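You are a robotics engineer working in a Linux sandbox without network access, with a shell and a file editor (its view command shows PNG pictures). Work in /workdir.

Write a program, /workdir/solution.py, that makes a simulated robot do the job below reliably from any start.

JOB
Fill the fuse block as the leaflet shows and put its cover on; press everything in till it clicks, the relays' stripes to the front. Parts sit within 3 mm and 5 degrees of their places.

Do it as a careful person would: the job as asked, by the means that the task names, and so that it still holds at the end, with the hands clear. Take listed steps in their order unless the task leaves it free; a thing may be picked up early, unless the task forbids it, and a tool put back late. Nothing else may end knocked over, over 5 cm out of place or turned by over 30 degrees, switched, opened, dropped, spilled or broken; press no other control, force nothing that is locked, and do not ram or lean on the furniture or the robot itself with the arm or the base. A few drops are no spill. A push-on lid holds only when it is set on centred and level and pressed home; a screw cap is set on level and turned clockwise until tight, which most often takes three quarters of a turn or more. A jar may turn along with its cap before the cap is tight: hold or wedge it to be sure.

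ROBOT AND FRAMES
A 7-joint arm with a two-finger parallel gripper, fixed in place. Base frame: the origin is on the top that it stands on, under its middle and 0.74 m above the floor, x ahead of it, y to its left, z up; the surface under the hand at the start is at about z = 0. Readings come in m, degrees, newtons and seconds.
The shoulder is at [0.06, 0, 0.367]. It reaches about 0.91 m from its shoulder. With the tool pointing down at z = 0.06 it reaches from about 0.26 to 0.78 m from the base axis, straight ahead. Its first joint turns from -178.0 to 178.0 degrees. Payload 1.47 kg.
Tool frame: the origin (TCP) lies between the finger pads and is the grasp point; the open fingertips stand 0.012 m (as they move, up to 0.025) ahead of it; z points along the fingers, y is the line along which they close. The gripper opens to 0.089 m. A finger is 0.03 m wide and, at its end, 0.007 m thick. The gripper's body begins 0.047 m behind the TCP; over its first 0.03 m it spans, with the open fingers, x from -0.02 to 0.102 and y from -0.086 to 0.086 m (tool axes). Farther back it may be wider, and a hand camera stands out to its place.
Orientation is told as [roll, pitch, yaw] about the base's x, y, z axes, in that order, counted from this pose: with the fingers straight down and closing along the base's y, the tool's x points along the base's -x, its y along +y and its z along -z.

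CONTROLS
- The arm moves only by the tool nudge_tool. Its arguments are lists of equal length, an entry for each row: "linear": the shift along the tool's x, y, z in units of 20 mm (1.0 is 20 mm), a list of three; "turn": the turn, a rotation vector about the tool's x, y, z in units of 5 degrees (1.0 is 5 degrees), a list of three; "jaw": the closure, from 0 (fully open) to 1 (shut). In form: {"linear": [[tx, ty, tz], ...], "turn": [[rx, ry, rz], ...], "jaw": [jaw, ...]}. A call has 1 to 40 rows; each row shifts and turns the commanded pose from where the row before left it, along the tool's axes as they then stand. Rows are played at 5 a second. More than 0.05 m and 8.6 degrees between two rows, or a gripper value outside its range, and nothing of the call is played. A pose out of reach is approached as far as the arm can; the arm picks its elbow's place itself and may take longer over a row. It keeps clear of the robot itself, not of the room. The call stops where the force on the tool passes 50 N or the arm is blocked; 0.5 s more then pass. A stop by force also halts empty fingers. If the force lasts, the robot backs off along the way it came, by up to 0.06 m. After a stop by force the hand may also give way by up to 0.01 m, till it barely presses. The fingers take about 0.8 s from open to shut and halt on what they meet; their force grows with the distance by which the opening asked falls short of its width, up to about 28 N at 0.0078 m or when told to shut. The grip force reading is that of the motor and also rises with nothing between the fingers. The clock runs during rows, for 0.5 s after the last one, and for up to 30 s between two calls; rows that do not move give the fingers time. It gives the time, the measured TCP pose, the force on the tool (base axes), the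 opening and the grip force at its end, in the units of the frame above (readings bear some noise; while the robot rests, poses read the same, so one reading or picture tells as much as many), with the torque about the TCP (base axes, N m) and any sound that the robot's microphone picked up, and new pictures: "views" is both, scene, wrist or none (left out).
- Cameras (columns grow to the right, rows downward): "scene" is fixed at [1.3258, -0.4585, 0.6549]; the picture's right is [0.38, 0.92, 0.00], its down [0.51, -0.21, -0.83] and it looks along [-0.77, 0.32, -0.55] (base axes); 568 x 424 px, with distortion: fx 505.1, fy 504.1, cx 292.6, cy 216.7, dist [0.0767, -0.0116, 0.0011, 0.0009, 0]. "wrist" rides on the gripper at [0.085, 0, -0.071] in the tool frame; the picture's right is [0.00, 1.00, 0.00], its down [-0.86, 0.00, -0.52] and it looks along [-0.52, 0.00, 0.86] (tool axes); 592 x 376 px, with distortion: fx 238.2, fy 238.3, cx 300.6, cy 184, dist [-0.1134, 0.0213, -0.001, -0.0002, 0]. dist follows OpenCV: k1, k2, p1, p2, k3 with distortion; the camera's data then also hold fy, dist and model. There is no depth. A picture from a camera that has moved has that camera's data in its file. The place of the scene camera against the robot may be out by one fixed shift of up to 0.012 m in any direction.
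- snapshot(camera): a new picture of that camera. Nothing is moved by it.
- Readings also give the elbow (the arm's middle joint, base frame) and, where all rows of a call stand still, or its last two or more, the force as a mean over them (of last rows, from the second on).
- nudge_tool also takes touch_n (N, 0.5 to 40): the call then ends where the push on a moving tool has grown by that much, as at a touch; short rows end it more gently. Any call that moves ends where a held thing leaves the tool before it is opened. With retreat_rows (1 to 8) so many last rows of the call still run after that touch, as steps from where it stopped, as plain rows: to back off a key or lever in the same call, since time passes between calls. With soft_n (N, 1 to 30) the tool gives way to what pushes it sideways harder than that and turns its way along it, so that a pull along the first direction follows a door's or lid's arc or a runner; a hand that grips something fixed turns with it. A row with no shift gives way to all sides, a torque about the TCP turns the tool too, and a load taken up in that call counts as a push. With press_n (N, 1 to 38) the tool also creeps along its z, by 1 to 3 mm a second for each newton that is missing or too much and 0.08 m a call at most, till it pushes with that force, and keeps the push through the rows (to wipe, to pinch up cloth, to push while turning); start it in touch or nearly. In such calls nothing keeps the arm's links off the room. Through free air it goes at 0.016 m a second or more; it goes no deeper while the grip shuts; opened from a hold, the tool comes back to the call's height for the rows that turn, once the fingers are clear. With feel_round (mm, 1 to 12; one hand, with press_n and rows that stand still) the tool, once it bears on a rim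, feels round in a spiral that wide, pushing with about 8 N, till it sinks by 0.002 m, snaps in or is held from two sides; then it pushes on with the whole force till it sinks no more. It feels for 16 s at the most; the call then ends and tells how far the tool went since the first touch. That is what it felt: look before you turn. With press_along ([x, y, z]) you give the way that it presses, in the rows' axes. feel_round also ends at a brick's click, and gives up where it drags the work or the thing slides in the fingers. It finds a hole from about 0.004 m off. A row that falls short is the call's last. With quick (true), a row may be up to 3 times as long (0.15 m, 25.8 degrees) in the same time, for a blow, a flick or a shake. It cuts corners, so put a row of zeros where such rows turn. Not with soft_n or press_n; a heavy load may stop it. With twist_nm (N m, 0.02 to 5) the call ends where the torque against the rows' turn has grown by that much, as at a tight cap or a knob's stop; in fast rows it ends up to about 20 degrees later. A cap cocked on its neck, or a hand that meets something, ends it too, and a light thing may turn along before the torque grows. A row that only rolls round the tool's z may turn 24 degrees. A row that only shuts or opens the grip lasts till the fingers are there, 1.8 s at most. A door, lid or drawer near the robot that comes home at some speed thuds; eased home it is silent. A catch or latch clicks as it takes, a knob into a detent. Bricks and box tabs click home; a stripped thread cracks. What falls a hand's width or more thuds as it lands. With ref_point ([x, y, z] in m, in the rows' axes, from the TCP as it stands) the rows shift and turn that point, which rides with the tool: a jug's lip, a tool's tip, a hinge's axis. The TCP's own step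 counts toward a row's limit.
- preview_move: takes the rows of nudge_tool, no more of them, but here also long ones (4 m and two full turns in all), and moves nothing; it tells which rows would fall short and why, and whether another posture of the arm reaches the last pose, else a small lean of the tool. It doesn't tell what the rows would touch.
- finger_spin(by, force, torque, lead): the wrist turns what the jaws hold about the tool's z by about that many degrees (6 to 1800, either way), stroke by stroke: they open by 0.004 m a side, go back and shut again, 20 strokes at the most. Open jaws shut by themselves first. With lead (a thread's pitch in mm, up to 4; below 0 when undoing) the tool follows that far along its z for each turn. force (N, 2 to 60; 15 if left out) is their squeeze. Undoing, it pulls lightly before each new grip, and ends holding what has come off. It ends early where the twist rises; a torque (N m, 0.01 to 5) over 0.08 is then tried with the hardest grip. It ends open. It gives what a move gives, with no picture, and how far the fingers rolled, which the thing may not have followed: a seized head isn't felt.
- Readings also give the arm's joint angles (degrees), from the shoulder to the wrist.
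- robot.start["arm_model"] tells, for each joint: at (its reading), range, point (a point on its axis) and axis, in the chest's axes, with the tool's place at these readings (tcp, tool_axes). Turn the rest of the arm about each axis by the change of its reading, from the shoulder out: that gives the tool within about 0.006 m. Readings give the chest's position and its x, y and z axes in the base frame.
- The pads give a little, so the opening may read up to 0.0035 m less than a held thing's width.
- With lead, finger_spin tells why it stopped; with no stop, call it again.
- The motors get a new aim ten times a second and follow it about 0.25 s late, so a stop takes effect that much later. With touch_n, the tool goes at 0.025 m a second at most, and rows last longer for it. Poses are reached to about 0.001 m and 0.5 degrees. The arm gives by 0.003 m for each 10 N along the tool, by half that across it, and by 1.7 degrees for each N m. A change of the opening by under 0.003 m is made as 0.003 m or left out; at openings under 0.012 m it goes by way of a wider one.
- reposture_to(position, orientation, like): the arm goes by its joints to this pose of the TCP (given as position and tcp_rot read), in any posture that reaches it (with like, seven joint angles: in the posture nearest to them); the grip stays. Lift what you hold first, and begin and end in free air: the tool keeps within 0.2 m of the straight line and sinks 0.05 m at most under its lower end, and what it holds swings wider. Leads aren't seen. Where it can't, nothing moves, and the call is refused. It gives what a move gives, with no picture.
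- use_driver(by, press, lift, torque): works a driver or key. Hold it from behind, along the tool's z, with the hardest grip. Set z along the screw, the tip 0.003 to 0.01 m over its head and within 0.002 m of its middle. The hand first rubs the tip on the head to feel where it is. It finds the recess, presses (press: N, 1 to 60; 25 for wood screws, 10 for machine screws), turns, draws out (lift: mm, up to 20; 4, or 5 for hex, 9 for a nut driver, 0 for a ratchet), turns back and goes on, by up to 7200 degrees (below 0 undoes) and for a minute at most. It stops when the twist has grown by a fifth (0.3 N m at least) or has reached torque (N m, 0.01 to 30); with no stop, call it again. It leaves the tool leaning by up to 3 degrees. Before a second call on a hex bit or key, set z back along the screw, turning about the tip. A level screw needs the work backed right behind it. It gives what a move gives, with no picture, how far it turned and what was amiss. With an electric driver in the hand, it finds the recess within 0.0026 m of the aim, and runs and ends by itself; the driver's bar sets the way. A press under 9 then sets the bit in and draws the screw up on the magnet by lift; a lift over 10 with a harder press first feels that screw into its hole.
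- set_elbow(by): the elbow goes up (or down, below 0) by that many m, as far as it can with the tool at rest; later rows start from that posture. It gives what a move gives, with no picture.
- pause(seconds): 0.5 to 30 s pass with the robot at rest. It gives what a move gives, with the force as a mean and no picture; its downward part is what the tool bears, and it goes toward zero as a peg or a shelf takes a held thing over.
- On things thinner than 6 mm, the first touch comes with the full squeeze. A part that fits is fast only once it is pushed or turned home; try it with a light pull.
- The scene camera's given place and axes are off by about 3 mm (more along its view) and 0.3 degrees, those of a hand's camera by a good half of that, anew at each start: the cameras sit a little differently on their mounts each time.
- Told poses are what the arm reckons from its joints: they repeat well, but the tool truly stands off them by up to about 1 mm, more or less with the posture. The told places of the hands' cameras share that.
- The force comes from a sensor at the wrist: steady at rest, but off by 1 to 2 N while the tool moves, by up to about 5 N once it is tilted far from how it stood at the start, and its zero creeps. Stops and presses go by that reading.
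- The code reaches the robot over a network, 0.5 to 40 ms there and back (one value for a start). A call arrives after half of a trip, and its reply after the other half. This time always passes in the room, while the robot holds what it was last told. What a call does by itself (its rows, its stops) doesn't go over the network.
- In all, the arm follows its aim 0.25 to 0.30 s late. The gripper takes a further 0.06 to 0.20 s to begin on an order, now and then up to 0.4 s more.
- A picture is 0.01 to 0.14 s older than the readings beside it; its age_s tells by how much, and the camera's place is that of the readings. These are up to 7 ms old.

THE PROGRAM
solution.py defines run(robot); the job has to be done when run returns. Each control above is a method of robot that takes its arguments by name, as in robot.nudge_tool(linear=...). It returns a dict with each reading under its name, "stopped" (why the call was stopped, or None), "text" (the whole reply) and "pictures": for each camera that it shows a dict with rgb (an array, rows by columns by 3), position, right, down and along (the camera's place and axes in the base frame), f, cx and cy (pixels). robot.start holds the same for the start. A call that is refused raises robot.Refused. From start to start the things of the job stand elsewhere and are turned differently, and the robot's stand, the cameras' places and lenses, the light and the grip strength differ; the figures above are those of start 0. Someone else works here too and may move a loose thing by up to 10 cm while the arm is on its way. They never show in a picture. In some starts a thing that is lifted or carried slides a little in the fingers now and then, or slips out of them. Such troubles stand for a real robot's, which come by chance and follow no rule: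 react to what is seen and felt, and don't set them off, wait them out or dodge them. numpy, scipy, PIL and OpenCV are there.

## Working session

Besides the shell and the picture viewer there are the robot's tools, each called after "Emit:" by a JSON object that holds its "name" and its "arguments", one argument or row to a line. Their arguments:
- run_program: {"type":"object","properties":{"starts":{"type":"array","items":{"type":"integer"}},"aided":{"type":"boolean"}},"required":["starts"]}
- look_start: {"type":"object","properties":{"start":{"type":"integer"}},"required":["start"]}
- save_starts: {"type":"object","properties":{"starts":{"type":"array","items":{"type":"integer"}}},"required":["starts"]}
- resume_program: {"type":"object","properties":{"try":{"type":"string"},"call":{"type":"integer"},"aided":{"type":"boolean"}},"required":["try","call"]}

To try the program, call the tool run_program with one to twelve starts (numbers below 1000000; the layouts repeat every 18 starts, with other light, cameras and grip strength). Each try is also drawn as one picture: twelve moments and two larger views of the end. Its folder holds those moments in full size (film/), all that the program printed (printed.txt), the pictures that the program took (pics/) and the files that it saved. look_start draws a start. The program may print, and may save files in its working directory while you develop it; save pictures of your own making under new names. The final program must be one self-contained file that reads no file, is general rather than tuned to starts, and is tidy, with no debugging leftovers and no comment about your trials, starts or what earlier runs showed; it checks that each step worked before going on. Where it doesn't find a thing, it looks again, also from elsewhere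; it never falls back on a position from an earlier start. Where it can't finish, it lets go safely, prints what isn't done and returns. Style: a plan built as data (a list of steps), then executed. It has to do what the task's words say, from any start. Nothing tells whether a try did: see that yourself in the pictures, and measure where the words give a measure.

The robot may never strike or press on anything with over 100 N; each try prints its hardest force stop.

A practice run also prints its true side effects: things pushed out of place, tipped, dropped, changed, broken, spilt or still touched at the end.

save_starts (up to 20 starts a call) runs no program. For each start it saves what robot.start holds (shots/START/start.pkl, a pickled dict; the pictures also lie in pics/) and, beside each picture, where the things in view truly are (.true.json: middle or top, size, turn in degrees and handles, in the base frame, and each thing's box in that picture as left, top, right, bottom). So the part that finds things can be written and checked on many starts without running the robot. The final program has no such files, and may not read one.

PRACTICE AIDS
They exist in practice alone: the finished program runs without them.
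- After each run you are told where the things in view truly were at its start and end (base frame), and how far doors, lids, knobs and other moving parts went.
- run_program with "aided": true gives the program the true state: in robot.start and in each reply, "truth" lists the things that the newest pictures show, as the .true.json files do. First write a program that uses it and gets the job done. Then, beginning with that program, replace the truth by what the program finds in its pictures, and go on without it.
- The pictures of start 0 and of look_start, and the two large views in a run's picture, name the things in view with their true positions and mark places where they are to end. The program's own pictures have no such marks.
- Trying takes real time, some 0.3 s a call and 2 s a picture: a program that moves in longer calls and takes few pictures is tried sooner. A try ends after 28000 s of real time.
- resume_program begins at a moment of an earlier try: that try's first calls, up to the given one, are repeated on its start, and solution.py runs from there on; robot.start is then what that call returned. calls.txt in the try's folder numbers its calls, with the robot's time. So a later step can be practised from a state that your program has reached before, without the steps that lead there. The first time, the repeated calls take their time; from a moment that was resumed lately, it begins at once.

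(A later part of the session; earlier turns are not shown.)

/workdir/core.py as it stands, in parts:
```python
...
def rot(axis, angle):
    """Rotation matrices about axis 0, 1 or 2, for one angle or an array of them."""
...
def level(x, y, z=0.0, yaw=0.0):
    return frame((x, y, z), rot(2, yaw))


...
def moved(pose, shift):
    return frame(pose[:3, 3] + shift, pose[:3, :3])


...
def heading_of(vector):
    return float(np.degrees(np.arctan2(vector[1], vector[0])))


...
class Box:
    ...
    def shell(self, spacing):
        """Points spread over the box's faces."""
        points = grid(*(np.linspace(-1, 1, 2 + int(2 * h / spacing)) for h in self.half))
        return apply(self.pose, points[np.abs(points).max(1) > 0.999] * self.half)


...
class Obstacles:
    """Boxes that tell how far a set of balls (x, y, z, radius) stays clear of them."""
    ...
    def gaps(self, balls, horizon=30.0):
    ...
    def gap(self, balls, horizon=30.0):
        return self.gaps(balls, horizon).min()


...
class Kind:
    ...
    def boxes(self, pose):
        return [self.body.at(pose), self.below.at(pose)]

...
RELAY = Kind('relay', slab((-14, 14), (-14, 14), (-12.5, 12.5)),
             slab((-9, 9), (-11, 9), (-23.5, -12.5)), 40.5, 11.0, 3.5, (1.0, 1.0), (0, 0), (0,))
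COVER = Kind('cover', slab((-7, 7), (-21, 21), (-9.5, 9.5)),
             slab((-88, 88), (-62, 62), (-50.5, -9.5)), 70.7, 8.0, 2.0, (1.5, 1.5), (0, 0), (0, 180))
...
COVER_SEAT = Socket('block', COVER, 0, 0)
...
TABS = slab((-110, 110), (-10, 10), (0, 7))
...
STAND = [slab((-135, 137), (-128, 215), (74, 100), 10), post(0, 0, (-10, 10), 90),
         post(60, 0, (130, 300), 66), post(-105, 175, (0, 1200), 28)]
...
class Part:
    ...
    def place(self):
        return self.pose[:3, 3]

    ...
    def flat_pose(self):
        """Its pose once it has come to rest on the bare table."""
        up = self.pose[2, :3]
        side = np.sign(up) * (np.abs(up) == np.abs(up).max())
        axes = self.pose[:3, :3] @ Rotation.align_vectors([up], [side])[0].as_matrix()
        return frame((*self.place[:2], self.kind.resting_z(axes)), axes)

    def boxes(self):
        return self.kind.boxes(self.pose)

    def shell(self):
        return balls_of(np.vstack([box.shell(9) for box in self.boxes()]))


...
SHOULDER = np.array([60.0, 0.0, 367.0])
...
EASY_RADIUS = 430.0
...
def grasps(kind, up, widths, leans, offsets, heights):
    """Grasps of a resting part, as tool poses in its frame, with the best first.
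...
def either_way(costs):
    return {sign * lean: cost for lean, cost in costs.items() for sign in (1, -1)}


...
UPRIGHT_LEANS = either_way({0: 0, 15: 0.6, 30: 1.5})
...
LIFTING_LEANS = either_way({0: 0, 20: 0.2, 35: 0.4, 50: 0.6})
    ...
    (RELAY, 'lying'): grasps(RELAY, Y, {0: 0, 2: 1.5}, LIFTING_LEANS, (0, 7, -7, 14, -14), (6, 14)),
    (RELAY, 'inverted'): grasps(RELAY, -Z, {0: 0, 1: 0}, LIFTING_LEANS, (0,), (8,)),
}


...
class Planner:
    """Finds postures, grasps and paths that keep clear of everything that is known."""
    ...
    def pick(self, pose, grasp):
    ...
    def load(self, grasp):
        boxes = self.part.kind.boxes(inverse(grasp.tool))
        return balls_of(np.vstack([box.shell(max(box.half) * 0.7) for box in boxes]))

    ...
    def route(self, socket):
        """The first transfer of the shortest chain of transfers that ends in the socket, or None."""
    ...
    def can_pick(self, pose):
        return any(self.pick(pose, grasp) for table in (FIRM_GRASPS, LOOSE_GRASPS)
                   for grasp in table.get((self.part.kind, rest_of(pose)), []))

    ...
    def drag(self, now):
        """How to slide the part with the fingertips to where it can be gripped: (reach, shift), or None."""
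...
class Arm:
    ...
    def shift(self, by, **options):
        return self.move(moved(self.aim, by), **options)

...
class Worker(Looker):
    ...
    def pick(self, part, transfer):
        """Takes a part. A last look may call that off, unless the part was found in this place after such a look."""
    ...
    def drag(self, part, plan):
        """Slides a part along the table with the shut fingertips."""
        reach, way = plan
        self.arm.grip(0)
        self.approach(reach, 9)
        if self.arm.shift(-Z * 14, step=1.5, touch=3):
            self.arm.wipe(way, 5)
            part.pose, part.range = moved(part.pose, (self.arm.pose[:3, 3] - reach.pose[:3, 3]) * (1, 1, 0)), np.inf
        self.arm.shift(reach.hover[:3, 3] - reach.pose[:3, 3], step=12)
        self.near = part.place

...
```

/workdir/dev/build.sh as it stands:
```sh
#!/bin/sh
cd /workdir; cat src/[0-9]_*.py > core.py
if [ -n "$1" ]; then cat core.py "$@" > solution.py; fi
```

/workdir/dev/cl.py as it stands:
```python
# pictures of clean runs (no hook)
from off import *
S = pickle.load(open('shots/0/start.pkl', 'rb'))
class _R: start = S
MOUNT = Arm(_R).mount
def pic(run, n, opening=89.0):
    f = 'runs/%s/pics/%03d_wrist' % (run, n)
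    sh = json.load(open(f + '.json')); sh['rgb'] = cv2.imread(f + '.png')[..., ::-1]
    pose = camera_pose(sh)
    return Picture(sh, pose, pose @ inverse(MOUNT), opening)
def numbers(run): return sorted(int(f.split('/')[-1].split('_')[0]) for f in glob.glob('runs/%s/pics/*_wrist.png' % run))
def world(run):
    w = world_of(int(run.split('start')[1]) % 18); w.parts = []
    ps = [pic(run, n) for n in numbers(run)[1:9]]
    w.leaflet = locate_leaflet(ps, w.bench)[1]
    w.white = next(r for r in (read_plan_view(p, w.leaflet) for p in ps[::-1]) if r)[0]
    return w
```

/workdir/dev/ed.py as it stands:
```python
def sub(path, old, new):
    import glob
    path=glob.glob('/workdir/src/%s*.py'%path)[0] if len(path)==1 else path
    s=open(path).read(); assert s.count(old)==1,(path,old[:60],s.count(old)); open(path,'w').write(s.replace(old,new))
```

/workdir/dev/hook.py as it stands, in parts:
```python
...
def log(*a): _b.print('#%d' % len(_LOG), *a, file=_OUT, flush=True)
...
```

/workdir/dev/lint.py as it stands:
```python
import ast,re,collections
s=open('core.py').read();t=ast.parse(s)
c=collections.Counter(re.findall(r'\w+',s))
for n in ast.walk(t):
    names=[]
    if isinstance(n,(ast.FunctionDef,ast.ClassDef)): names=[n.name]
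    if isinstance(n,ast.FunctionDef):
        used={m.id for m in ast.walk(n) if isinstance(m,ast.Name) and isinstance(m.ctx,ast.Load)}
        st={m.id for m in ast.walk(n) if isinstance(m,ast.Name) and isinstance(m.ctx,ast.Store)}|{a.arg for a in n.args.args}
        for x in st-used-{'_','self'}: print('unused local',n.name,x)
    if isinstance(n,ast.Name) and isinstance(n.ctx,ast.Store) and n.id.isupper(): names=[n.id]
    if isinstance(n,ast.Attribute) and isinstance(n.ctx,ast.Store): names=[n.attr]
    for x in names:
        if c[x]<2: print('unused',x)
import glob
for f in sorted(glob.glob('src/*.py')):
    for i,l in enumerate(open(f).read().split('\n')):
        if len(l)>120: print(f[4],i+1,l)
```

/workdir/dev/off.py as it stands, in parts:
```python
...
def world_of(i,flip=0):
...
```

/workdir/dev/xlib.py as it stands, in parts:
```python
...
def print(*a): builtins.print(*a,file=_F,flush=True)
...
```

```bash
cd /workdir/dev; cat > e99.py <<'E'
from ed import sub
sub('3', '''                unhandy = abs(np.linalg.norm((part.place + way - SHOULDER)[:2]) - EASY_RADIUS) * (part.kind is COVER)
                ways.append((gaps[-1] - 0.2 * length - 0.5 * unhandy, way))
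        for _, way in sorted(ways, key=lambda entry: -entry[0])[:24]:
            if not self.can_pick(moved(part.flat_pose(), way)):
                continue
            ahead''', '''                gain = (unhandiness(part.place) - unhandiness(part.place + way)) * (part.kind is COVER)
                ways.append((gaps[-1] - 0.2 * length + 0.5 * gain, gain, way))
        ways = sorted(ways, key=lambda entry: -entry[0])[:24]
        enough = (way for _, _, way in ways if self.can_pick(moved(part.flat_pose(), way)))
        for way in itertools.chain(enough, (way for _, gain, way in ways if gain > 30)):
            ahead''')
sub('3', '''        """How to slide the part with the fingertips to where it can be gripped: (reach, shift), or None."""''',
 '''        """How to slide the part with the fingertips to or toward where it can be gripped: (reach, shift), or None."""''')
sub('3', '''def join_trees(outward''', '''def unhandiness(point):
    """How far a point lies off the distance at which the arm works best."""
    return abs(np.linalg.norm((point - SHOULDER)[:2]) - EASY_RADIUS)


def join_trees(outward''')
E
PYTHONPATH=.:$PYTHONPATH python e99.py; cd ..; dev/build.sh; python dev/lint.py
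cat > dev/c9.py <<'E'
from cl import *
now = np.array([0, 10, 0, 100, 0, 60, 0.])
def chain(w, cover):
    s = ''
    for k in range(5):
        P = Planner(w, cover)
        if P.route(COVER_SEAT): return s + 'R'
        d = P.drag(now)
        if not d: return s + 'X'
        s += 'D'; cover.pose = moved(cover.pose, d[1])
    return s + '?'
w = world_of(2); cover = [p for p in w.parts if p.kind is COVER][0]; w.parts = [cover]
cover.pose = level(975,-85,cover.place[2],146)
print(chain(w, cover), cover.place, flush=True)
for i in map(int, sys.argv[1:]):
    out = []
    for d, a in [(100, a) for a in (-60, -30, 0, 30, 60)] + [(60, 0), (80, 0)]:
        w = world_of(i); cover = [p for p in w.parts if p.kind is COVER][0]; w.parts = [cover]
        cover.pose = moved(cover.pose, rot(2, heading_of(cover.place - SHOULDER) + a) @ (d, 0, 0))
        if Obstacles(w.boxes(without=cover)).gap(cover.shell()) < 2: out.append('-'); continue
        r = np.linalg.norm((cover.place - SHOULDER)[:2])
        out.append('%s%.0f' % (chain(w, cover), r))
    print(i, ' '.join(out), flush=True)
E
time PYTHONPATH=dev:$PYTHONPATH python dev/c9.py 2 13 16
```

```text
unused run
DDR [ 852.2 -170.2   50.5]
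2 DR902 DDR936 DR948 DDR936 DR902 DR908 DR928
13 DR902 DR936 X948 DR936 DR902 DR908 DR928
16 DR889 DR922 DDR934 DDR922 DR889 DR894 DR914
real	0m23.232s
user	0m23.303s
sys	0m0.068s
```

```bash
cd /workdir; cat dev/t5.py; dev/build.sh dev/hook.py dev/t2.py dev/t5.py; tail -30 solution.py | head -5; diff <(head -2140 solution.py) <(head -2140 runs/038_start74/solution.py) | head -40
```

```text
# ======== dev: cover only, from a resumed state of layout 2
def _run(robot):
    robot.start = {**robot.pause(seconds=0.5), 'pictures': robot.snapshot(camera='wrist')['pictures']}
    w = Worker(robot); w.world.bench = level(550, -50); w.world.holder = w.world.bench @ level(-210, 30)
    w.world.leaflet = level(535, 257, 0, -1) @ level(0, -100); w.world.white = np.ones(3)
    cols = 'grey purple black green blue yellow orange red yellow orange green'.split()
    w.world.parts = [Part(c, w.world.seats(s)[0], seated=True) for c, s in zip(cols, SOCKETS)]
    w.fit(COVER_SEAT); w.withdraw()
_obs = observe
def observe(world, picture):
    _obs(world, picture); world.parts[:] = [p for p in world.parts if p.seated or p.kind is COVER]
def _seat(s, transfer, clicks): s.set_down(Planner(s.world, s.held).lay_down(s.grasp)); raise Lost('test over')
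Worker.seat = _seat
    _STATES[len(_LOG)] = _pickle.dumps((socket.name, s.world, {k.name: v for k, v in s.layout.items()}, s.arm.mount, s.arm.told_mount, s.arm.opening, s.near) if 0 else
        (socket.name, [(p.colour, p.pose, p.range, p.sightings, p.leaning, p.seated) for p in s.world.parts], {k.name: v for k, v in s.layout.items()}, s.arm.opening, s.near))
    return _adv(s, socket, part, margin)
Worker.advance = _a
_init = Looker.__init__
487,491d486
< def unhandiness(point):
<     """How far a point lies off the distance at which the arm works best."""
<     return abs(np.linalg.norm((point - SHOULDER)[:2]) - EASY_RADIUS)
< 
< 
709c704
<         """How to slide the part with the fingertips to or toward where it can be gripped: (reach, shift), or None."""
---
>         """How to slide the part with the fingertips to where it can be gripped: (reach, shift), or None."""
720,724c715,719
<                 gain = (unhandiness(part.place) - unhandiness(part.place + way)) * (part.kind is COVER)
<                 ways.append((gaps[-1] - 0.2 * length + 0.5 * gain, gain, way))
<         ways = sorted(ways, key=lambda entry: -entry[0])[:24]
<         enough = (way for _, _, way in ways if self.can_pick(moved(part.flat_pose(), way)))
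<         for way in itertools.chain(enough, (way for _, gain, way in ways if gain > 30)):
---
>                 unhandy = abs(np.linalg.norm((part.place + way - SHOULDER)[:2]) - EASY_RADIUS) * (part.kind is COVER)
>                 ways.append((gaps[-1] - 0.2 * length - 0.5 * unhandy, way))
>         for _, way in sorted(ways, key=lambda entry: -entry[0])[:24]:
>             if not self.can_pick(moved(part.flat_pose(), way)):
>                 continue
2140a2136,2140
> # ======== development hook (not part of the final program)
> import pickle as _pickle, time as _time, builtins as _b, traceback as _tb
> _OUT = open('out.txt', 'w')
> _LOG, _PICS = [], []
> np.set_printoptions(precision=1, suppress=True, linewidth=200)
```

Emit:
{"name": "resume_program", "arguments": {
  "try": "035_start74",
  "call": 737
}}

```text
start 74: the program ran to its end; ended at 1453 s after 174 calls; force stops 0; side effects: none; picture: runs/039_start74/film.png
truly, at the start (base frame, m): blade fuse middle [0.544, 0.053, 0.004], turned 112.0 degrees; blade fuse middle [0.454, 0.048, 0.004], turned -107.0 degrees; blade fuse middle [0.493, -0.275, 0.004], turned -124.0 degrees; blade fuse middle [0.377, 0.108, 0.004], turned 66.0 degrees; blade fuse middle [0.257, 0.12, 0.004], turned 7.0 degrees; blade fuse middle [0.544, -0.182, 0.004], turned 179.0 degrees; blade fuse middle [0.642, -0.175, 0.004], turned -117.0 degrees; blade fuse middle [0.664, -0.067, 0.006], turned 0.0 degrees; plug-in relay middle [0.599, -0.257, 0.014], turned 60.0 degrees; plug-in relay middle [0.656, 0.029, 0.014], turned 176.0 degrees; plug-in relay middle [0.725, -0.02, 0.025], turned 0.0 degrees; fuse cover middle [0.906, -0.06, 0.03], turned 146.0 degrees; leaflet middle [0.535, 0.257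, 0.133], turned -1.0 degrees
truly, at the end (base frame, m): blade fuse middle [0.49, -0.056, 0.032], turned 180.0 degrees; blade fuse middle [0.671, 0.129, 0.004], turned 83.0 degrees; blade fuse middle [0.477, -0.283, 0.004], turned -135.0 degrees; blade fuse middle [0.57, -0.092, 0.033], turned -180.0 degrees; blade fuse middle [0.49, -0.08, 0.034], turned 179.0 degrees; blade fuse middle [0.525, -0.301, 0.004], turned -176.0 degrees; blade fuse middle [0.788, -0.082, 0.004], turned -103.0 degrees; plug-in relay middle [0.496, -0.014, 0.036], turned 0.0 degrees; plug-in relay middle [0.55, -0.014, 0.035], turned 0.0 degrees; plug-in relay middle [0.604, -0.014, 0.035], turned 0.0 degrees; fuse cover middle [0.876, -0.048, 0.03], turned 145.0 degrees; leaflet middle [0.535, 0.257, 0.133], turned -1.0 degrees; insulating tape middle [1.1, 0.24, 0.01], turned -15.0 degrees
```

```bash
cd /workdir; cut -c1-220 runs/039_start74/out.txt | grep -v '^$' | head -90; cut -c1-200 runs/039_start74/calls.txt | sed -n 735,800p
```

```text
#8 inspect True clear standing [425.2 -34.8  50.5] err 
#14 drag [340.6  14.1  50.5]
#17 inspect True clear standing [351.5   9.6  50.5] err 
#22 drag [351.5   9.6  50.5]
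#25 inspect True clear standing [351.8   9.6  50.5] err 
#30 drag [351.8   9.6  50.5]
#33 inspect True clear standing [351.7   9.5  50.5] err 
#39 drag [324.2  60.4  50.5]
#42 inspect True clear standing [332.4  60.1  50.5] err 
#47 drag [332.4  60.1  50.5]
#50 inspect True clear standing [332.4  60.1  50.5] err 
#56 drag [319.4   3.6  50.5]
#59 inspect True clear standing [327.6   3.5  50.5] err 
#59 PRINT Trying again: the clear cover cannot be got at.
#60 find_leaning_cover None
#64 inspect True clear standing [327.7   3.4  50.5] err 
#64 PRINT Trying again: the clear cover cannot be got at.
#65 find_leaning_cover None
#69 inspect True clear standing [327.8   3.4  50.5] err 
#69 PRINT Trying again: the clear cover cannot be got at.
#70 find_leaning_cover None
#74 inspect True clear standing [327.8   3.5  50.5] err 
#74 PRINT Trying again: the clear cover cannot be got at.
#75 find_leaning_cover None
#79 inspect True clear standing [327.6   3.2  50.5] err 
#79 PRINT Trying again: the clear cover cannot be got at.
#80 find_leaning_cover None
#84 inspect True clear standing [327.7   3.3  50.5] err 
#84 PRINT Trying again: the clear cover cannot be got at.
#85 find_leaning_cover None
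#89 inspect True clear standing [327.8   3.4  50.5] err 
#89 PRINT Trying again: the clear cover cannot be got at.
#90 find_leaning_cover None
#94 inspect True clear standing [327.8   3.4  50.5] err 
#94 PRINT Trying again: the clear cover cannot be got at.
#95 find_leaning_cover None
#99 inspect True clear standing [327.9   3.1  50.5] err 
#99 PRINT Trying again: the clear cover cannot be got at.
#100 find_leaning_cover None
#104 inspect True clear standing [327.7   3.4  50.5] err 
#104 PRINT Trying again: the clear cover cannot be got at.
#105 find_leaning_cover None
#109 inspect True clear standing [327.7   3.6  50.5] err 
#109 PRINT Trying again: the clear cover cannot be got at.
#110 find_leaning_cover None
#114 inspect True clear standing [327.9   3.4  50.5] err 
#114 PRINT Trying again: the clear cover cannot be got at.
#115 find_leaning_cover None
#119 inspect True clear standing [327.7   3.5  50.5] err 
#119 PRINT Trying again: the clear cover cannot be got at.
#120 find_leaning_cover None
#124 inspect True clear standing [327.6   3.3  50.5] err 
#124 PRINT Trying again: the clear cover cannot be got at.
#125 find_leaning_cover None
#129 inspect True clear standing [327.7   3.3  50.5] err 
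#129 PRINT Trying again: the clear cover cannot be got at.
#130 find_leaning_cover None
#134 inspect True clear standing [327.8   3.3  50.5] err 
#134 PRINT Trying again: the clear cover cannot be got at.
#135 find_leaning_cover None
#139 inspect True clear standing [327.8   3.4  50.5] err 
#139 PRINT Trying again: the clear cover cannot be got at.
#140 find_leaning_cover None
#144 inspect True clear standing [327.9   3.4  50.5] err 
#144 PRINT Trying again: the clear cover cannot be got at.
#145 find_leaning_cover None
#149 inspect True clear standing [327.8   3.4  50.5] err 
#149 PRINT Trying again: the clear cover cannot be got at.
#150 find_leaning_cover None
#154 inspect True clear standing [327.8   3.5  50.5] err 
#154 PRINT Trying again: the clear cover cannot be got at.
#155 find_leaning_cover None
#159 inspect True clear standing [328.    3.3  50.5] err 
#159 PRINT Trying again: the clear cover cannot be got at.
#160 find_leaning_cover None
#164 inspect True clear standing [327.9   3.4  50.5] err 
#164 PRINT Trying again: the clear cover cannot be got at.
#165 find_leaning_cover None
#169 inspect True clear standing [327.7   3.5  50.5] err 
#169 PRINT Trying again: the clear cover cannot be got at.
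#170 find_leaning_cover None
#174 inspect True clear standing [327.7   3.4  50.5] err 
#174 PRINT Trying again: the clear cover cannot be got at.
#174 Traceback (most recent call last):
  File "solution.py", line 2234, in run
    try: _run(_Spy(robot))
         ~~~~^^^^^^^^^^^^^
  File "solution.py", line 2249, in _run
    w.fit(COVER_SEAT); w.withdraw()
    ~~~~~^^^^^^^^^^^^
735 1219.7 s reposture_to
736 1219.7 s snapshot
737 1243.7 s nudge_tool
738 1244.7 s pause
739 1244.7 s snapshot
740 1246.9 s reposture_to
741 1246.9 s snapshot
742 1249.6 s reposture_to
743 1249.6 s snapshot
744 1251.8 s reposture_to
745 1251.8 s snapshot
746 1255.4 s nudge_tool
747 1257.0 s reposture_to
748 1259.4 s nudge_tool
749 1262.2 s nudge_tool
750 1270.0 s nudge_tool
751 1271.5 s nudge_tool
752 1273.6 s reposture_to
753 1275.3 s nudge_tool
754 1275.3 s snapshot
755 1278.4 s nudge_tool
756 1279.8 s reposture_to
757 1282.2 s nudge_tool
758 1284.9 s nudge_tool
759 1286.5 s nudge_tool
760 1287.8 s reposture_to
761 1289.5 s nudge_tool
762 1289.5 s snapshot
763 1292.9 s nudge_tool
764 1294.1 s reposture_to
765 1296.5 s nudge_tool
766 1299.2 s nudge_tool
767 1300.8 s nudge_tool
768 1302.0 s reposture_to
769 1304.0 s nudge_tool
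770 1304.0 s snapshot
771 1307.4 s nudge_tool
772 1309.4 s reposture_to
773 1311.8 s nudge_tool
774 1314.7 s nudge_tool
775 1319.7 s nudge_tool
776 1321.2 s nudge_tool
777 1322.6 s reposture_to
778 1324.3 s nudge_tool
779 1324.3 s snapshot
780 1326.8 s nudge_tool
781 1328.0 s reposture_to
782 1330.4 s nudge_tool
783 1333.2 s nudge_tool
784 1334.7 s nudge_tool
785 1336.8 s reposture_to
786 1339.3 s nudge_tool
787 1339.4 s snapshot
788 1342.1 s nudge_tool
789 1343.3 s reposture_to
790 1345.7 s nudge_tool
791 1348.6 s nudge_tool
792 1353.8 s nudge_tool
793 1355.4 s nudge_tool
794 1356.6 s reposture_to
795 1358.6 s nudge_tool
796 1358.6 s snapshot
797 1360.8 s nudge_tool
798 1361.8 s reposture_to
799 1361.8 s snapshot
800 1362.9 s reposture_to
```

View /workdir/runs/039_start74/film.png

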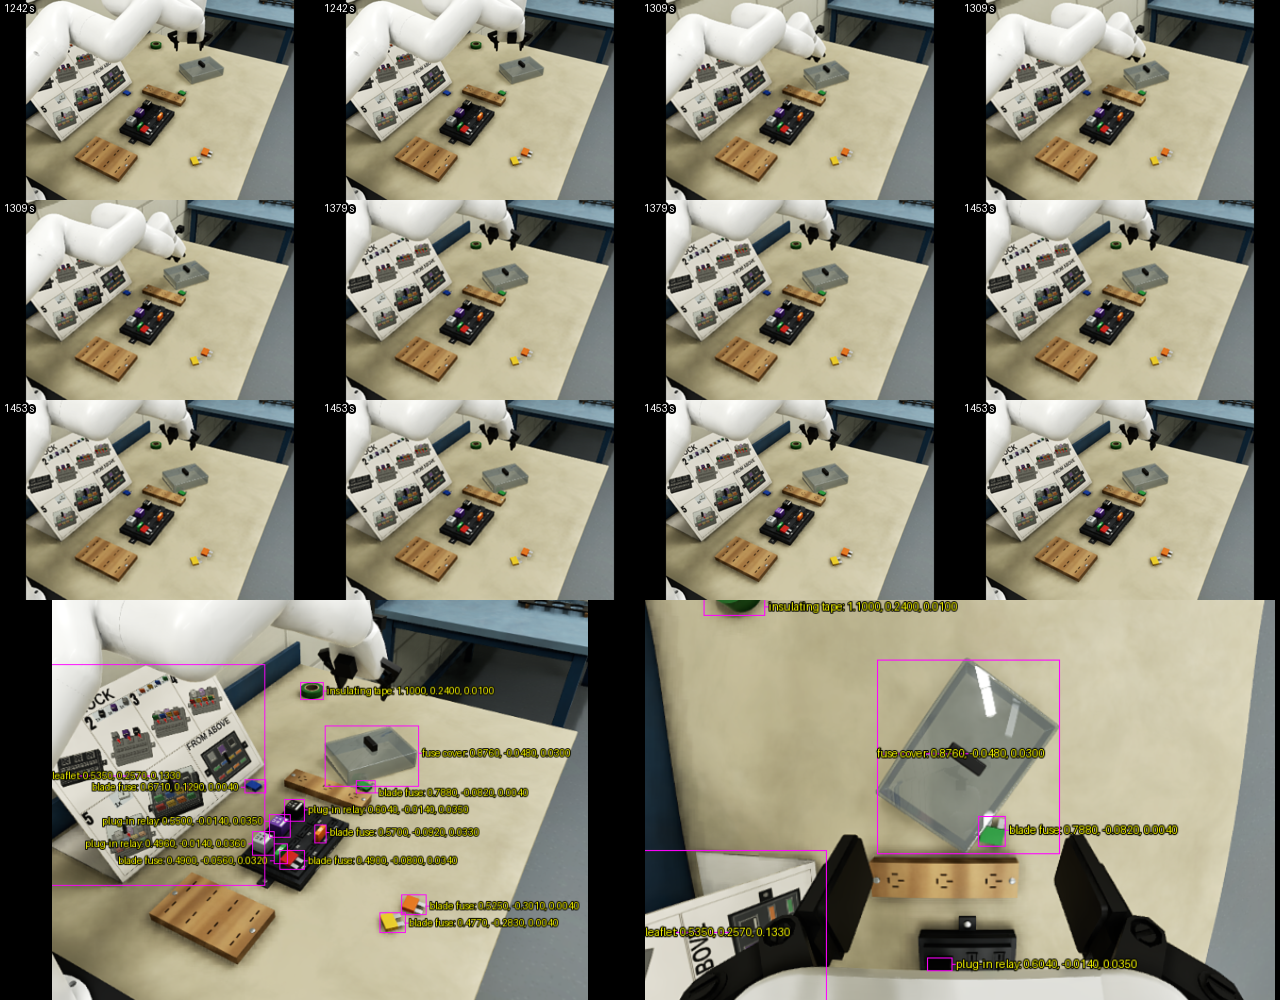

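```bash
cd /workdir; cat dev/hook.py | head -70; python - <<'E'
import pickle, numpy as np
np.set_printoptions(precision=3, suppress=True, linewidth=200)
L = pickle.load(open('runs/039_start74/log.pkl','rb'))
for i, e in enumerate(L[:58]):
    print(i, str(e)[:330].replace('\n',' ')) if i in (9,10,11,12,13,14,19,20,21,22,27,28,29,36,37,38,44,45,46) else None
E
```

```text
# ======== development hook (not part of the final program)
import pickle as _pickle, time as _time, builtins as _b, traceback as _tb
_OUT = open('out.txt', 'w')
_LOG, _PICS = [], []
np.set_printoptions(precision=1, suppress=True, linewidth=200)
def log(*a): _b.print('#%d' % len(_LOG), *a, file=_OUT, flush=True)
class _Spy:
    def __init__(s, robot): s._r, s.start, s.Refused, s.truth = robot, robot.start, robot.Refused, robot.start.get('truth')
    def __getattr__(s, name):
        def call(**k):
            try: r = getattr(s._r, name)(**k)
            except s.Refused as e:
                _LOG.append((name, k, None)); log('REFUSED', name, str(e)[:200]); raise
            if r.get('truth'): s.truth = r['truth']
            _LOG.append((name, k, {a: ({n: {x: y for x, y in p.items() if x != 'rgb'} for n, p in b.items()} if a == 'pictures' else b) for a, b in r.items() if a != 'text'}))
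            if name == 'reposture_to':
                dq = np.abs(np.array(r['joint angles']) - k['like']).max()
                if dq > 20 or r['stopped']: log('swing off', dq, r['stopped'], np.array(k['like']), r['joint angles'])
            elif r.get('heard') and 'snap' not in str(r['heard']): log('heard', r['heard'])
            return r
        return call
_picture = Arm.picture
def _pic(s):
    p = _picture(s); p.n = len(_LOG)
    _PICS.append(dict(n=len(_LOG), tool=p.tool, mount=s.mount, told=s.told_mount, opening=p.opening, shot=_LOG[-1][2]['pictures']['wrist'], truth=_LOG[-1][2].get('truth'),
                      png=cv2.imencode('.png', p.rgb.astype(np.uint8)[..., ::-1])[1], tag=getattr(s, 'tag', '')))
    return p
Arm.picture = _pic
_calibrate = calibrate
def calibrate(*a):
    r = _calibrate(*a); e = inverse(a[2]) @ r[2]; h = inverse(r[0]) @ r[1]
    log('calib', len(a[0]), 'bench', r[0][:3, 3].round(2).tolist(), round(heading_of(r[0][:, 0]), 2), 'holder', h[:2, 3], 'mount', e[:3, 3], turn_between(a[2], r[2]).round(2).tolist(), 'agree', r[3])
    return r
def _dump(w):
    _pickle.dump(dict(log=_LOG, pics=_PICS, bench=w.world.bench, holder=w.world.holder, leaflet=w.world.leaflet, white=w.world.white, mount=w.arm.mount), open('log.pkl', 'wb'))Traceback (most recent call last):
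  File "<stdin>", line 4, in <module>
KeyError: slice(None, 58, None)
```

```bash
cd /workdir; cat src/4_arm.py
```

```text
# ---------------------------------------------------------------- the robot's controls

def camera_pose(shot):
    left, _, right = np.linalg.svd(np.column_stack([shot['right'], shot['down'], shot['along']]))
    return frame(np.array(shot['position']) * 1000, left @ right)


class Arm:
    """The robot's calls in millimetres and poses. aim is the commanded pose, pose the measured one."""

    def __init__(self, robot):
        self.robot, self.opening, self.clicks = robot, FULL_OPENING, 0
        self.read(robot.start)
        self.aim = self.pose
        self.told_mount = inverse(self.pose) @ camera_pose(robot.start['pictures']['wrist'])
        self.mount = self.told_mount

    def read(self, reply):
        axes = Rotation.from_euler('xyz', reply['tcp_rot'], degrees=True).as_matrix() @ FINGERS_DOWN
        self.pose = frame(np.array(reply['position']) * 1000, axes)
        self.joints = np.array(reply['joint angles'])
        self.force = np.array(reply['ft_force'])
        self.width = reply['gripper_width'] * 1000
        self.stopped = reply.get('stopped')
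        self.clicks += any(word in str(reply.get('heard')) for word in ('snap', 'click'))

    def rows(self, linear, turn, **options):
        jaw = [float(np.clip(1 - self.opening / FULL_OPENING, 0, 1))] * len(linear)
        try:
            self.read(self.robot.nudge_tool(linear=(np.array(linear) / 20).tolist(), turn=(np.array(turn) / 5).tolist(),
                                            jaw=jaw, **options))
        except self.robot.Refused as refusal:
            raise Trouble(f'a move was refused: {refusal}') from refusal

    def move(self, target, step=20.0, touch=None):
        """Goes straight to a pose, with touch (N) only as far as a contact, and tells whether it stopped short."""
        shift, turn = target[:3, 3] - self.aim[:3, 3], turn_between(self.aim, target)
        count = int(max(np.ceil(max(np.linalg.norm(shift) / step, np.linalg.norm(turn) / 6)), 1))
        if count > 39:
            halfway = moved(nudged(self.aim, np.r_[0, 0, 0, turn / 2]), shift / 2)
            return self.move(halfway, step, touch) or self.move(target, step, touch)
        linear = [shift @ nudged(self.aim, np.r_[0, 0, 0, turn * i / count])[:3, :3] / count for i in range(count)]
        options = {'touch_n': touch} if touch else {}
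        self.rows(linear + [np.zeros(3)], [turn / count] * count + [np.zeros(3)], **options)
        short = bool(self.stopped) or apart(self.pose, target) > 3.5 + np.linalg.norm(self.force) / 2
        self.aim = frame(self.pose[:3, 3], target[:3, :3]) if short else target
        return short

    def shift(self, by, **options):
        return self.move(moved(self.aim, by), **options)

    def wipe(self, by, force):
        """Goes slowly sideways while it presses down with a force."""
        count, axes = int(np.clip(np.linalg.norm(by) / 3, 1, 37)), self.aim[:3, :3]
        linear = [np.zeros(3)] * 2 + [by @ axes / count] * count + [np.zeros(3)]
        self.rows(linear, np.zeros((len(linear), 3)), press_n=force, press_along=(-Z @ axes).tolist())
        self.aim = frame(self.pose[:3, 3], axes)

    def settle(self, target):
        """Takes out what the arm falls short of a pose sideways."""
        error = (target[:3, 3] - self.pose[:3, 3]) * (1, 1, 0)
        if 0.45 < np.linalg.norm(error) < 4:
            self.shift(error)

    def swing(self, joints):
        """Goes by the joints to a posture, and tells whether it got there."""
        target = forward(joints)[1]
        angles = Rotation.from_matrix(target[:3, :3] @ FINGERS_DOWN).as_euler('xyz', degrees=True)
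        try:
            self.read(self.robot.reposture_to(position=(target[:3, 3] / 1000).tolist(), orientation=angles.tolist(),
                                              like=joints.tolist()))
        except self.robot.Refused:
            return False
        arrived = not self.stopped and apart(self.pose, target) < 5
        self.aim = target if arrived else self.pose
        return arrived

    def grip(self, opening):
        """Drives the fingers to an opening; 0 squeezes."""
        if opening != self.opening:
            self.opening = opening
            self.rows(np.zeros((2, 3)), np.zeros((2, 3)))

    def picture(self):
        shot = self.robot.snapshot(camera='wrist')['pictures']['wrist']
        tool = frame(self.pose[:3, 3], camera_pose(shot)[:3, :3] @ self.told_mount[:3, :3].T)
        return Picture(shot, tool @ self.mount, tool, self.width)
```

```bash
cd /workdir; python - <<'E'
import pickle, numpy as np
np.set_printoptions(precision=3, suppress=True, linewidth=200)
L = pickle.load(open('runs/039_start74/log.pkl','rb'))['log']
for i, (n,k,r) in enumerate(L[:58]):
    if n=='snapshot' or r is None: continue
    print(i, n[:5], len(k.get('linear',[])), {a:b for a,b in k.items() if a in('touch_n','press_n')}, r['position'], r['tcp_rot'], r['ft_force'], r['stopped'] and r['stopped'][:90], np.round(r['joint angles'][3]))
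E
```

```text
0 pause 0 {} [0.8355, -0.0735, 0.1993] [0.1, 22.8, -149.9] [0.5, -0.2, 0.2] None 49.0
2 repos 0 {} [0.5495, -0.0477, 0.2084] [-0.1, 8.0, -89.9] [0.6, 0.0, 0.1] None 120.0
4 repos 0 {} [0.8351, -0.0757, 0.2018] [-0.1, 22.7, -150.1] [0.5, -0.3, 0.0] None 48.0
6 repos 0 {} [0.8345, -0.0746, 0.2128] [-0.1, 23.2, 179.9] [0.6, -0.2, 0.2] None 61.0
8 nudge 2 {} [0.8345, -0.0748, 0.2125] [-0.2, 23.2, 179.9] [0.5, -0.3, 0.2] None 61.0
9 repos 0 {} [0.8977, -0.046, 0.1085] [0.1, 49.9, -179.8] [0.6, -0.3, 0.1] None 54.0
10 nudge 9 {'touch_n': 6} [0.8978, -0.046, 0.0772] [0.2, 49.9, -179.8] [0.5, -0.3, 0.5] None 48.0
11 nudge 11 {'touch_n': 3} [0.8983, -0.0461, 0.0657] [0.2, 49.9, -179.8] [0.8, -0.4, 1.1] stopped in row 11: the force on the tool changed by as much as was asked; the commanded po 44.0
12 nudge 36 {'press_n': 5} [0.8135, 0.0032, 0.0661] [0.1, 50.4, -179.8] [2.2, -0.9, 5.0] None 84.0
13 nudge 5 {} [0.8119, 0.0034, 0.1031] [0.5, 49.9, -179.5] [0.7, -0.2, 0.4] None 88.0
14 repos 0 {} [0.8375, -0.0357, 0.2126] [0.0, 22.8, 179.9] [0.5, -0.4, 0.4] None 60.0
15 nudge 2 {} [0.8376, -0.036, 0.2127] [0.0, 22.8, 179.9] [0.7, -0.3, 0.4] None 60.0
17 nudge 2 {} [0.8376, -0.036, 0.2126] [0.0, 22.8, 179.9] [0.5, -0.3, 0.4] None 60.0
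18 repos 0 {} [0.8769, -0.0018, 0.1099] [-0.2, 34.8, 179.7] [0.7, -0.3, 0.7] None 56.0
19 nudge 9 {'touch_n': 6} [0.8774, -0.0016, 0.0792] [-0.2, 34.8, 179.6] [0.7, -0.3, 0.6] None 52.0
20 nudge 11 {'touch_n': 3} [0.8776, -0.002, 0.067] [-0.2, 34.9, 179.6] [0.9, -0.2, 2.9] None 51.0
21 nudge 5 {} [0.8765, -0.0022, 0.1054] [-0.2, 34.8, 179.7] [0.8, -0.2, 0.3] None 56.0
22 repos 0 {} [0.8373, -0.0396, 0.2119] [0.0, 22.9, 180.0] [0.7, 0.0, 0.4] None 61.0
23 nudge 2 {} [0.8376, -0.0401, 0.2131] [0.0, 22.9, 179.9] [0.7, -0.2, 0.5] None 61.0
25 nudge 2 {} [0.8376, -0.0401, 0.213] [0.0, 22.9, 179.9] [0.7, -0.3, 0.4] None 61.0
26 repos 0 {} [0.877, -0.0017, 0.1105] [-0.1, 35.0, 179.9] [0.7, -0.4, 0.5] None 57.0
27 nudge 9 {'touch_n': 6} [0.8773, -0.0018, 0.0794] [-0.2, 35.1, 179.8] [0.8, -0.5, 0.5] None 53.0
28 nudge 11 {'touch_n': 3} [0.8777, -0.0018, 0.0669] [-0.2, 35.2, 179.8] [1.3, -0.4, 2.5] None 51.0
29 nudge 5 {} [0.8772, -0.0015, 0.1052] [-0.1, 35.1, 179.8] [0.8, -0.5, 0.5] None 56.0
30 repos 0 {} [0.8371, -0.0392, 0.2124] [-0.4, 23.2, 179.9] [0.7, 0.0, 0.8] None 61.0
31 nudge 2 {} [0.8375, -0.0398, 0.2126] [-0.1, 22.8, 179.9] [0.8, -0.3, 0.4] None 60.0
33 nudge 2 {} [0.8375, -0.0398, 0.2125] [-0.1, 22.8, 179.9] [0.8, -0.3, 0.4] None 60.0
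34 repos 0 {} [0.8767, -0.0007, 0.1095] [-0.1, 34.9, 179.9] [0.6, -0.4, 0.5] None 57.0
35 nudge 9 {'touch_n': 6} [0.8774, -0.0009, 0.0786] [-0.1, 34.9, 179.9] [0.7, -0.3, 0.6] None 53.0
36 nudge 11 {'touch_n': 3} [0.8774, -0.0008, 0.0669] [-0.1, 35.0, 179.9] [1.2, -0.5, 1.1] stopped in row 11: the force on the tool changed by as much as was asked; the commanded po 51.0
37 nudge 22 {'press_n': 5} [0.8498, 0.0494, 0.0667] [0.0, 35.4, 180.0] [1.9, -1.7, 5.3] None 66.0
38 nudge 5 {} [0.8471, 0.0505, 0.1025] [0.0, 35.1, 180.0] [0.8, -0.5, 0.4] None 70.0
39 repos 0 {} [0.8221, 0.0115, 0.2119] [-0.1, 23.2, 179.9] [0.7, -0.5, 0.5] None 69.0
40 nudge 2 {} [0.8222, 0.0116, 0.2122] [-0.1, 23.2, 179.9] [0.8, -0.4, 0.4] None 69.0
42 nudge 2 {} [0.8222, 0.0115, 0.2121] [-0.1, 23.2, 179.9] [0.8, -0.4, 0.4] None 69.0
43 repos 0 {} [0.8685, -0.0327, 0.1094] [-0.2, 34.8, 179.8] [0.4, -0.6, 0.6] None 61.0
44 nudge 9 {'touch_n': 6} [0.869, -0.0325, 0.079] [-0.1, 35.0, 179.9] [0.8, -0.3, 0.5] None 58.0
45 nudge 11 {'touch_n': 3} [0.8694, -0.0324, 0.067] [-0.1, 35.1, 179.9] [0.4, -0.4, 3.1] None 56.0
46 nudge 5 {} [0.8689, -0.0327, 0.1052] [-0.1, 35.0, 179.9] [0.8, -0.4, 0.5] None 60.0
47 repos 0 {} [0.831, 0.0099, 0.2118] [-0.1, 23.0, 179.9] [0.6, -0.4, 0.4] None 65.0
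48 nudge 2 {} [0.8304, 0.0113, 0.2127] [-0.1, 23.0, 179.9] [0.6, -0.5, 0.4] None 65.0
50 nudge 2 {} [0.8304, 0.0111, 0.2125] [-0.1, 23.0, 179.9] [0.6, -0.4, 0.3] None 65.0
51 repos 0 {} [0.869, -0.033, 0.1098] [-0.1, 35.1, 179.8] [0.6, -0.6, 0.3] None 61.0
52 nudge 9 {'touch_n': 6} [0.8687, -0.033, 0.0785] [-0.1, 35.1, 179.8] [0.8, -0.4, 0.5] None 58.0
53 nudge 11 {'touch_n': 3} [0.8693, -0.0329, 0.067] [-0.1, 35.1, 179.7] [0.9, -0.5, 1.2] stopped in row 11: the force on the tool changed by as much as was asked; the commanded po 56.0
54 nudge 23 {'press_n': 5} [0.8558, -0.0899, 0.0672] [-0.2, 35.4, 179.7] [0.7, 0.9, 4.9] None 61.0
55 nudge 5 {} [0.8544, -0.0911, 0.1028] [-0.2, 35.4, 179.7] [0.7, -0.5, 0.4] None 65.0
56 repos 0 {} [0.8173, -0.0455, 0.2124] [0.0, 23.0, 179.9] [0.9, -0.2, 0.5] None 70.0
57 nudge 2 {} [0.8175, -0.0457, 0.2124] [-0.1, 23.0, 179.9] [0.5, -0.4, 0.4] None 70.0
```

```bash
cd /workdir; cat > dev/c10.py <<'E'
from cl import *
import off, time
now = np.array([0, 10, 0, 100, 0, 60, 0.])
w = world_of(2); cover = [p for p in w.parts if p.kind is COVER][0]; w.parts = [cover]
for leans in ({30:0}, {45:0}, {60:0}):
    G = grasps(COVER, Z, {0: 0, 1: 0.5}, either_way(leans), (0,), (2.5,))
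    out=[]
    for yaw in (0, 15, 30, 45, 60, 90):
        best=None
        for r in range(740, 920, 10):
            cover.pose = level(60+r, 0, 50.5, yaw); w2 = w
            P = Planner(w, cover); P.things = Obstacles([STAND[0]])
            if any(P.pick(cover.pose, g) for g in G): best=r
        out.append((yaw,best))
    print(leans, out)
for start in ((975,-85,146),(876,-48,145)):
    cover.pose = level(start[0], start[1], 50.5, start[2]); P = Planner(w, cover)
    walls = Obstacles([box for box in w.boxes(without=cover) if box.half != TABS.half]); shell = cover.shell()
    least = min(walls.gap(shell) - 1, 6)
    for L in (100,140,180,220,260):
        ok=[]
        for h in range(0,360,15):
            way = rot(2,h) @ (L,0,0)
            gaps = [walls.gap(shell + (*way * share, 0)) for share in np.linspace(0.1, 1, 10)]
            if min(gaps) >= least and gaps[-1] > 5 and P.can_pick(moved(cover.pose, way)): ok.append(h)
        print(start, L, ok)
E
time PYTHONPATH=dev:$PYTHONPATH python dev/c10.py
```

```text
{30: 0} [(0, 820), (15, 820), (30, 800), (45, 790), (60, 810), (90, 820)]
{45: 0} [(0, 850), (15, 850), (30, 840), (45, 810), (60, 840), (90, 850)]
{60: 0} [(0, 860), (15, 860), (30, 850), (45, 820), (60, 850), (90, 860)]
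(975, -85, 146) 100 []
(975, -85, 146) 140 [210]
(975, -85, 146) 180 [225]
(975, -85, 146) 220 [225]
(975, -85, 146) 260 [225]
(876, -48, 145) 100 []
(876, -48, 145) 140 []
(876, -48, 145) 180 []
(876, -48, 145) 220 []
(876, -48, 145) 260 []
real	0m8.812s
user	0m8.919s
sys	0m0.067s
```

```bash
cd /workdir/dev; cat > e100.py <<'E'
from ed import sub
sub('3', '''    (RELAY, 'inverted'): grasps(RELAY, -Z, {0: 0, 1: 0}, LIFTING_LEANS, (0,), (8,)),
''', '''    (RELAY, 'inverted'): grasps(RELAY, -Z, {0: 0, 1: 0}, LIFTING_LEANS, (0,), (8,)),
    (COVER, 'standing'): grasps(COVER, Z, {0: 0, 1: 0.5}, {**UPRIGHT_LEANS, -45: 2.5, 45: 2.5}, (0,), (2.5,)),
''')
sub('8', "if self.arm.shift(-Z * 14, step=1.5, touch=3):", "if self.arm.shift(-Z * 18, step=1.5, touch=3):")
E
PYTHONPATH=.:$PYTHONPATH python e100.py; cd ..; dev/build.sh; python dev/lint.py; time PYTHONPATH=dev:$PYTHONPATH python dev/c9.py 2 13 16
cat > dev/c11.py <<'E'
from cl import *
now = np.array([0, 10, 0, 100, 0, 60, 0.])
for i in range(18):
    w = world_of(i); cover = [p for p in w.parts if p.kind is COVER][0]; w.parts = [cover]
    P = Planner(w, cover); t = P.route(COVER_SEAT)
    print(i, np.linalg.norm((cover.place - SHOULDER)[:2]).round(), round(heading_of(cover.pose[:,0])), None if not t else (t.final, round(np.degrees(np.arccos(-t.pick.pose[2,2]))), round(t.cost,1), t.goal[:2,3].round()))
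E
PYTHONPATH=dev:$PYTHONPATH python dev/c11.py; cat dev/t2.py; ls dev/t*.py
```

```text
unused run
DR [888.4 -35.   50.5]
2 DR902 DR936 DR948 DR936 DR902 DR908 DR928
13 DR902 DR936 X948 DR936 DR902 DR908 DR928
16 DR889 DR922 DR934 DR922 DR889 DR894 DR914
0 815.0 83 (True, 30, 2.2, array([ 500., -100.]))
1 197.0 110 None
2 848.0 146 None
3 788.0 108 (True, 30, 1.7, array([500., -50.]))
4 797.0 -117 (True, 30, 1.6, array([ 248., -459.]))
5 778.0 158 (True, 30, 2.5, array([ 500., -100.]))
6 271.0 47 (True, 0, 0.2, array([ 350., -250.]))
7 764.0 103 (True, 15, 0.7, array([ 450., -100.]))
8 834.0 -1 (False, 45, 3.2, array([ 340., -390.]))
9 773.0 32 (True, 15, 1.8, array([450.,  50.]))
10 280.0 142 (True, 0, 0.1, array([425.,  71.]))
11 193.0 74 (True, 15, 1.4, array([250., 350.]))
12 781.0 -175 (True, 30, 1.6, array([ 250., -450.]))
13 848.0 -178 (False, 45, 3.1, array([ 370., -360.]))
14 197.0 -172 None
15 780.0 -69 (True, 30, 2.0, array([ 248., -388.]))
16 834.0 -69 (False, 45, 2.7, array([ 370., -360.]))
17 311.0 -172 (True, 0, 0.0, array([250., 250.]))

def _wrap(cls, name, fmt=None):
    f = getattr(cls, name)
    def g(s, *a, **k):
        old = getattr(s.arm, 'tag', ''); s.arm.tag = name
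        try: r = f(s, *a, **k)
        finally: s.arm.tag = old
        if fmt: log(name, fmt(s, r, *a))
        return r
    setattr(cls, name, g)
def _b3(s, pose): return apply(inverse(s.world.bench), pose[:3, 3])
def _terr(s, part):
    mid = apply(part.pose, (0, 0, {FUSE: -6.35, RELAY: -5.5, COVER: -20.5}[part.kind]))
    T = [np.array(t['centre']) * 1e3 for t in s.robot.truth or [] if part.kind.name in t['name']]
    return min((mid - c for c in T), key=np.linalg.norm) if T else ''
def _now(): return next(e[2]['t'] for e in _LOG[::-1] if e[2] and 't' in e[2])
_wrap(Looker, 'read_leaflet', lambda s, r: (_b3(s, s.world.leaflet), ''.join(c[:2] for c in s.layout.values()), _now()))
_wrap(Looker, 'survey', lambda s, r: ' '.join('%s%d' % (p.colour, p.sightings) for p in s.world.parts))
_wrap(Looker, 'inspect', lambda s, r, p: '%s %s %s %s%s err %s' % (r, p.colour, rest_of(p.pose), _b3(s, p.pose), ' LEAN' * p.leaning + ' UPENDED' * bool(p.upended), _terr(s, p)))
_wrap(Worker, 'pick', lambda s, r, p, t: 'w%.0f/%.1f lean %.0f final %s goal %s d %s' % (t.grasp.width, s.arm.width, np.degrees(np.arcsin(-t.pick.pose[2, 0])), t.final, rest_of(t.goal), s.grasp.tool[:3, 3] - t.grasp.tool[:3, 3]))
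for _n in ('stands_in', 'set_down', 'press_home', 'plug_in', 'recover'): _wrap(Worker, _n, (lambda s, r, *a: r) if _n == 'stands_in' else None)
_wrap(Worker, 'sink', lambda s, r, seat, f: '%d %s' % (f, (inverse(seat) @ s.held_pose())[:3, 3] if f == 4 else round(r, 1)))
_wrap(Worker, 'find_stray', lambda s, r, c, t: None if r is None else '%s %s %s' % (c, apply(inverse(s.world.bench), r).min(0), apply(inverse(s.world.bench), r).max(0)))
_wrap(Worker, 'sweep'); _wrap(Looker, 'find_leaning_cover', lambda s, r, n: r and (_b3(s, r.pose), np.degrees(np.arccos(r.pose[2, 2])), _terr(s, r)))
_stroke = Planner.stroke
def _sk(s, pts, tried):
    r = _stroke(s, pts, tried); B = inverse(s.world.bench)
    log('stroke', r and '%s z%s y%s way %s' % (apply(B @ r[0].pose, (0, 0, tip_z(0))), B[:3, :3] @ r[0].pose[:3, 2], B[:3, :3] @ r[0].pose[:3, 1], B[:3, :3] @ r[1]))
    return r
Planner.stroke = _sk
_wrap(Worker, 'drag', lambda s, r, p, m: _b3(s, p.pose))
_wrap(Worker, 'fit', lambda s, r, k: '%s DONE t=%.0f' % (k.name, _now()))
_st = still_there
def still_there(picture, colour, pose):
    r = _st(picture, colour, pose); _PICS[-1].update(expected=pose, colour=colour)
    log('  there', r, 'clar %.2f' % clarity(picture, KIND_OF[colour], pose), 'share %.2f' % (colour_share(picture, colour, pose[None])[0] if colour in picture.shares else -1))
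    return r
_shift = Arm.shift
def _sh(s, by, **k):
    f0 = s.force; r = _shift(s, by, **k); tag = getattr(s, 'tag', '')
    if tag == 'set_down' and k.get('touch'): log('  down', r, 'z %.1f' % _W[0].held_pose()[2, 3], 'F', s.force - f0)
    if tag == 'sweep' and k.get('touch'): log('  swept', 'STOPPED' * bool(r), apply(inverse(_W[0].world.bench), s.pose[:3, 3]), 'F', s.force - f0)
    if tag == 'press_home': _PR.append('%.1f/%.0f%s' % (s.pose[2, 3] - tip_z(0), s.force[2], '*' * bool(_LOG[-1][2].get('heard'))))
    if tag == 'press_home' and k.get('touch') == 2.5: log('  press', ' '.join(_PR)); _PR.clear()
    return r
Arm.shift = _sh; _PR = []; _W = []
_STATES = {}
_adv = Worker.advance
def _a(s, socket, part, margin):
    _STATES[len(_LOG)] = _pickle.dumps((socket.name, s.world, {k.name: v for k, v in s.layout.items()}, s.arm.mount, s.arm.told_mount, s.arm.opening, s.near) if 0 else
        (socket.name, [(p.colour, p.pose, p.range, p.sightings, p.leaning, p.seated) for p in s.world.parts], {k.name: v for k, v in s.layout.items()}, s.arm.opening, s.near))
    return _adv(s, socket, part, margin)
Worker.advance = _a
_init = Looker.__init__
def _i(s, robot): _init(s, robot); _W.append(s)
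Looker.__init__ = _i
_run = run
def run(robot):
    try: _run(_Spy(robot))
    except Exception: log(_tb.format_exc())
    _pickle.dump([(p.colour, p.pose, p.seated) for p in _W[0].world.parts], open('parts.pkl', 'wb'))
    _pickle.dump(_STATES, open('states.pkl', 'wb'))
    _dump(_W[0]); log('END', _now())
print = lambda *a: log('PRINT', *a)
dev/t1.py
dev/t2.py
dev/t3.py
dev/t5.py
real	0m21.763s
user	0m21.828s
sys	0m0.083s
```

```bash
cd /workdir; dev/build.sh dev/hook.py dev/t2.py dev/t5.py
```

```text
(no output)
```

Emit:
{"name": "resume_program", "arguments": {
  "try": "035_start74",
  "call": 737
}}

```text
start 74: the program ran to its end; ended at 1398 s after 84 calls; force stops 0; side effects: none; picture: runs/040_start74/film.png
truly, at the start (base frame, m): blade fuse middle [0.544, 0.053, 0.004], turned 112.0 degrees; blade fuse middle [0.454, 0.048, 0.004], turned -107.0 degrees; blade fuse middle [0.493, -0.275, 0.004], turned -124.0 degrees; blade fuse middle [0.377, 0.108, 0.004], turned 66.0 degrees; blade fuse middle [0.257, 0.12, 0.004], turned 7.0 degrees; blade fuse middle [0.544, -0.182, 0.004], turned 179.0 degrees; blade fuse middle [0.642, -0.175, 0.004], turned -117.0 degrees; blade fuse middle [0.664, -0.067, 0.006], turned 0.0 degrees; plug-in relay middle [0.599, -0.257, 0.014], turned 60.0 degrees; plug-in relay middle [0.656, 0.029, 0.014], turned 176.0 degrees; plug-in relay middle [0.725, -0.02, 0.025], turned 0.0 degrees; fuse cover middle [0.906, -0.06, 0.03], turned 146.0 degrees; leaflet middle [0.535, 0.257, 0.133], turned -1.0 degrees
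truly, at the end (base frame, m): blade fuse middle [0.49, -0.056, 0.032], turned 180.0 degrees; blade fuse middle [0.671, 0.129, 0.004], turned 83.0 degrees; blade fuse middle [0.485, -0.277, 0.004], turned -138.0 degrees; blade fuse middle [0.57, -0.092, 0.033], turned -180.0 degrees; blade fuse middle [0.49, -0.08, 0.034], turned 179.0 degrees; blade fuse middle [0.311, -0.387, 0.004], turned -98.0 degrees; blade fuse middle [0.526, -0.301, 0.004], turned -176.0 degrees; plug-in relay middle [0.496, -0.014, 0.036], turned 0.0 degrees; plug-in relay middle [0.55, -0.014, 0.035], turned 0.0 degrees; plug-in relay middle [0.604, -0.014, 0.035], turned 0.0 degrees; fuse cover middle [0.412, -0.312, 0.034], turned 149.0 degrees
```

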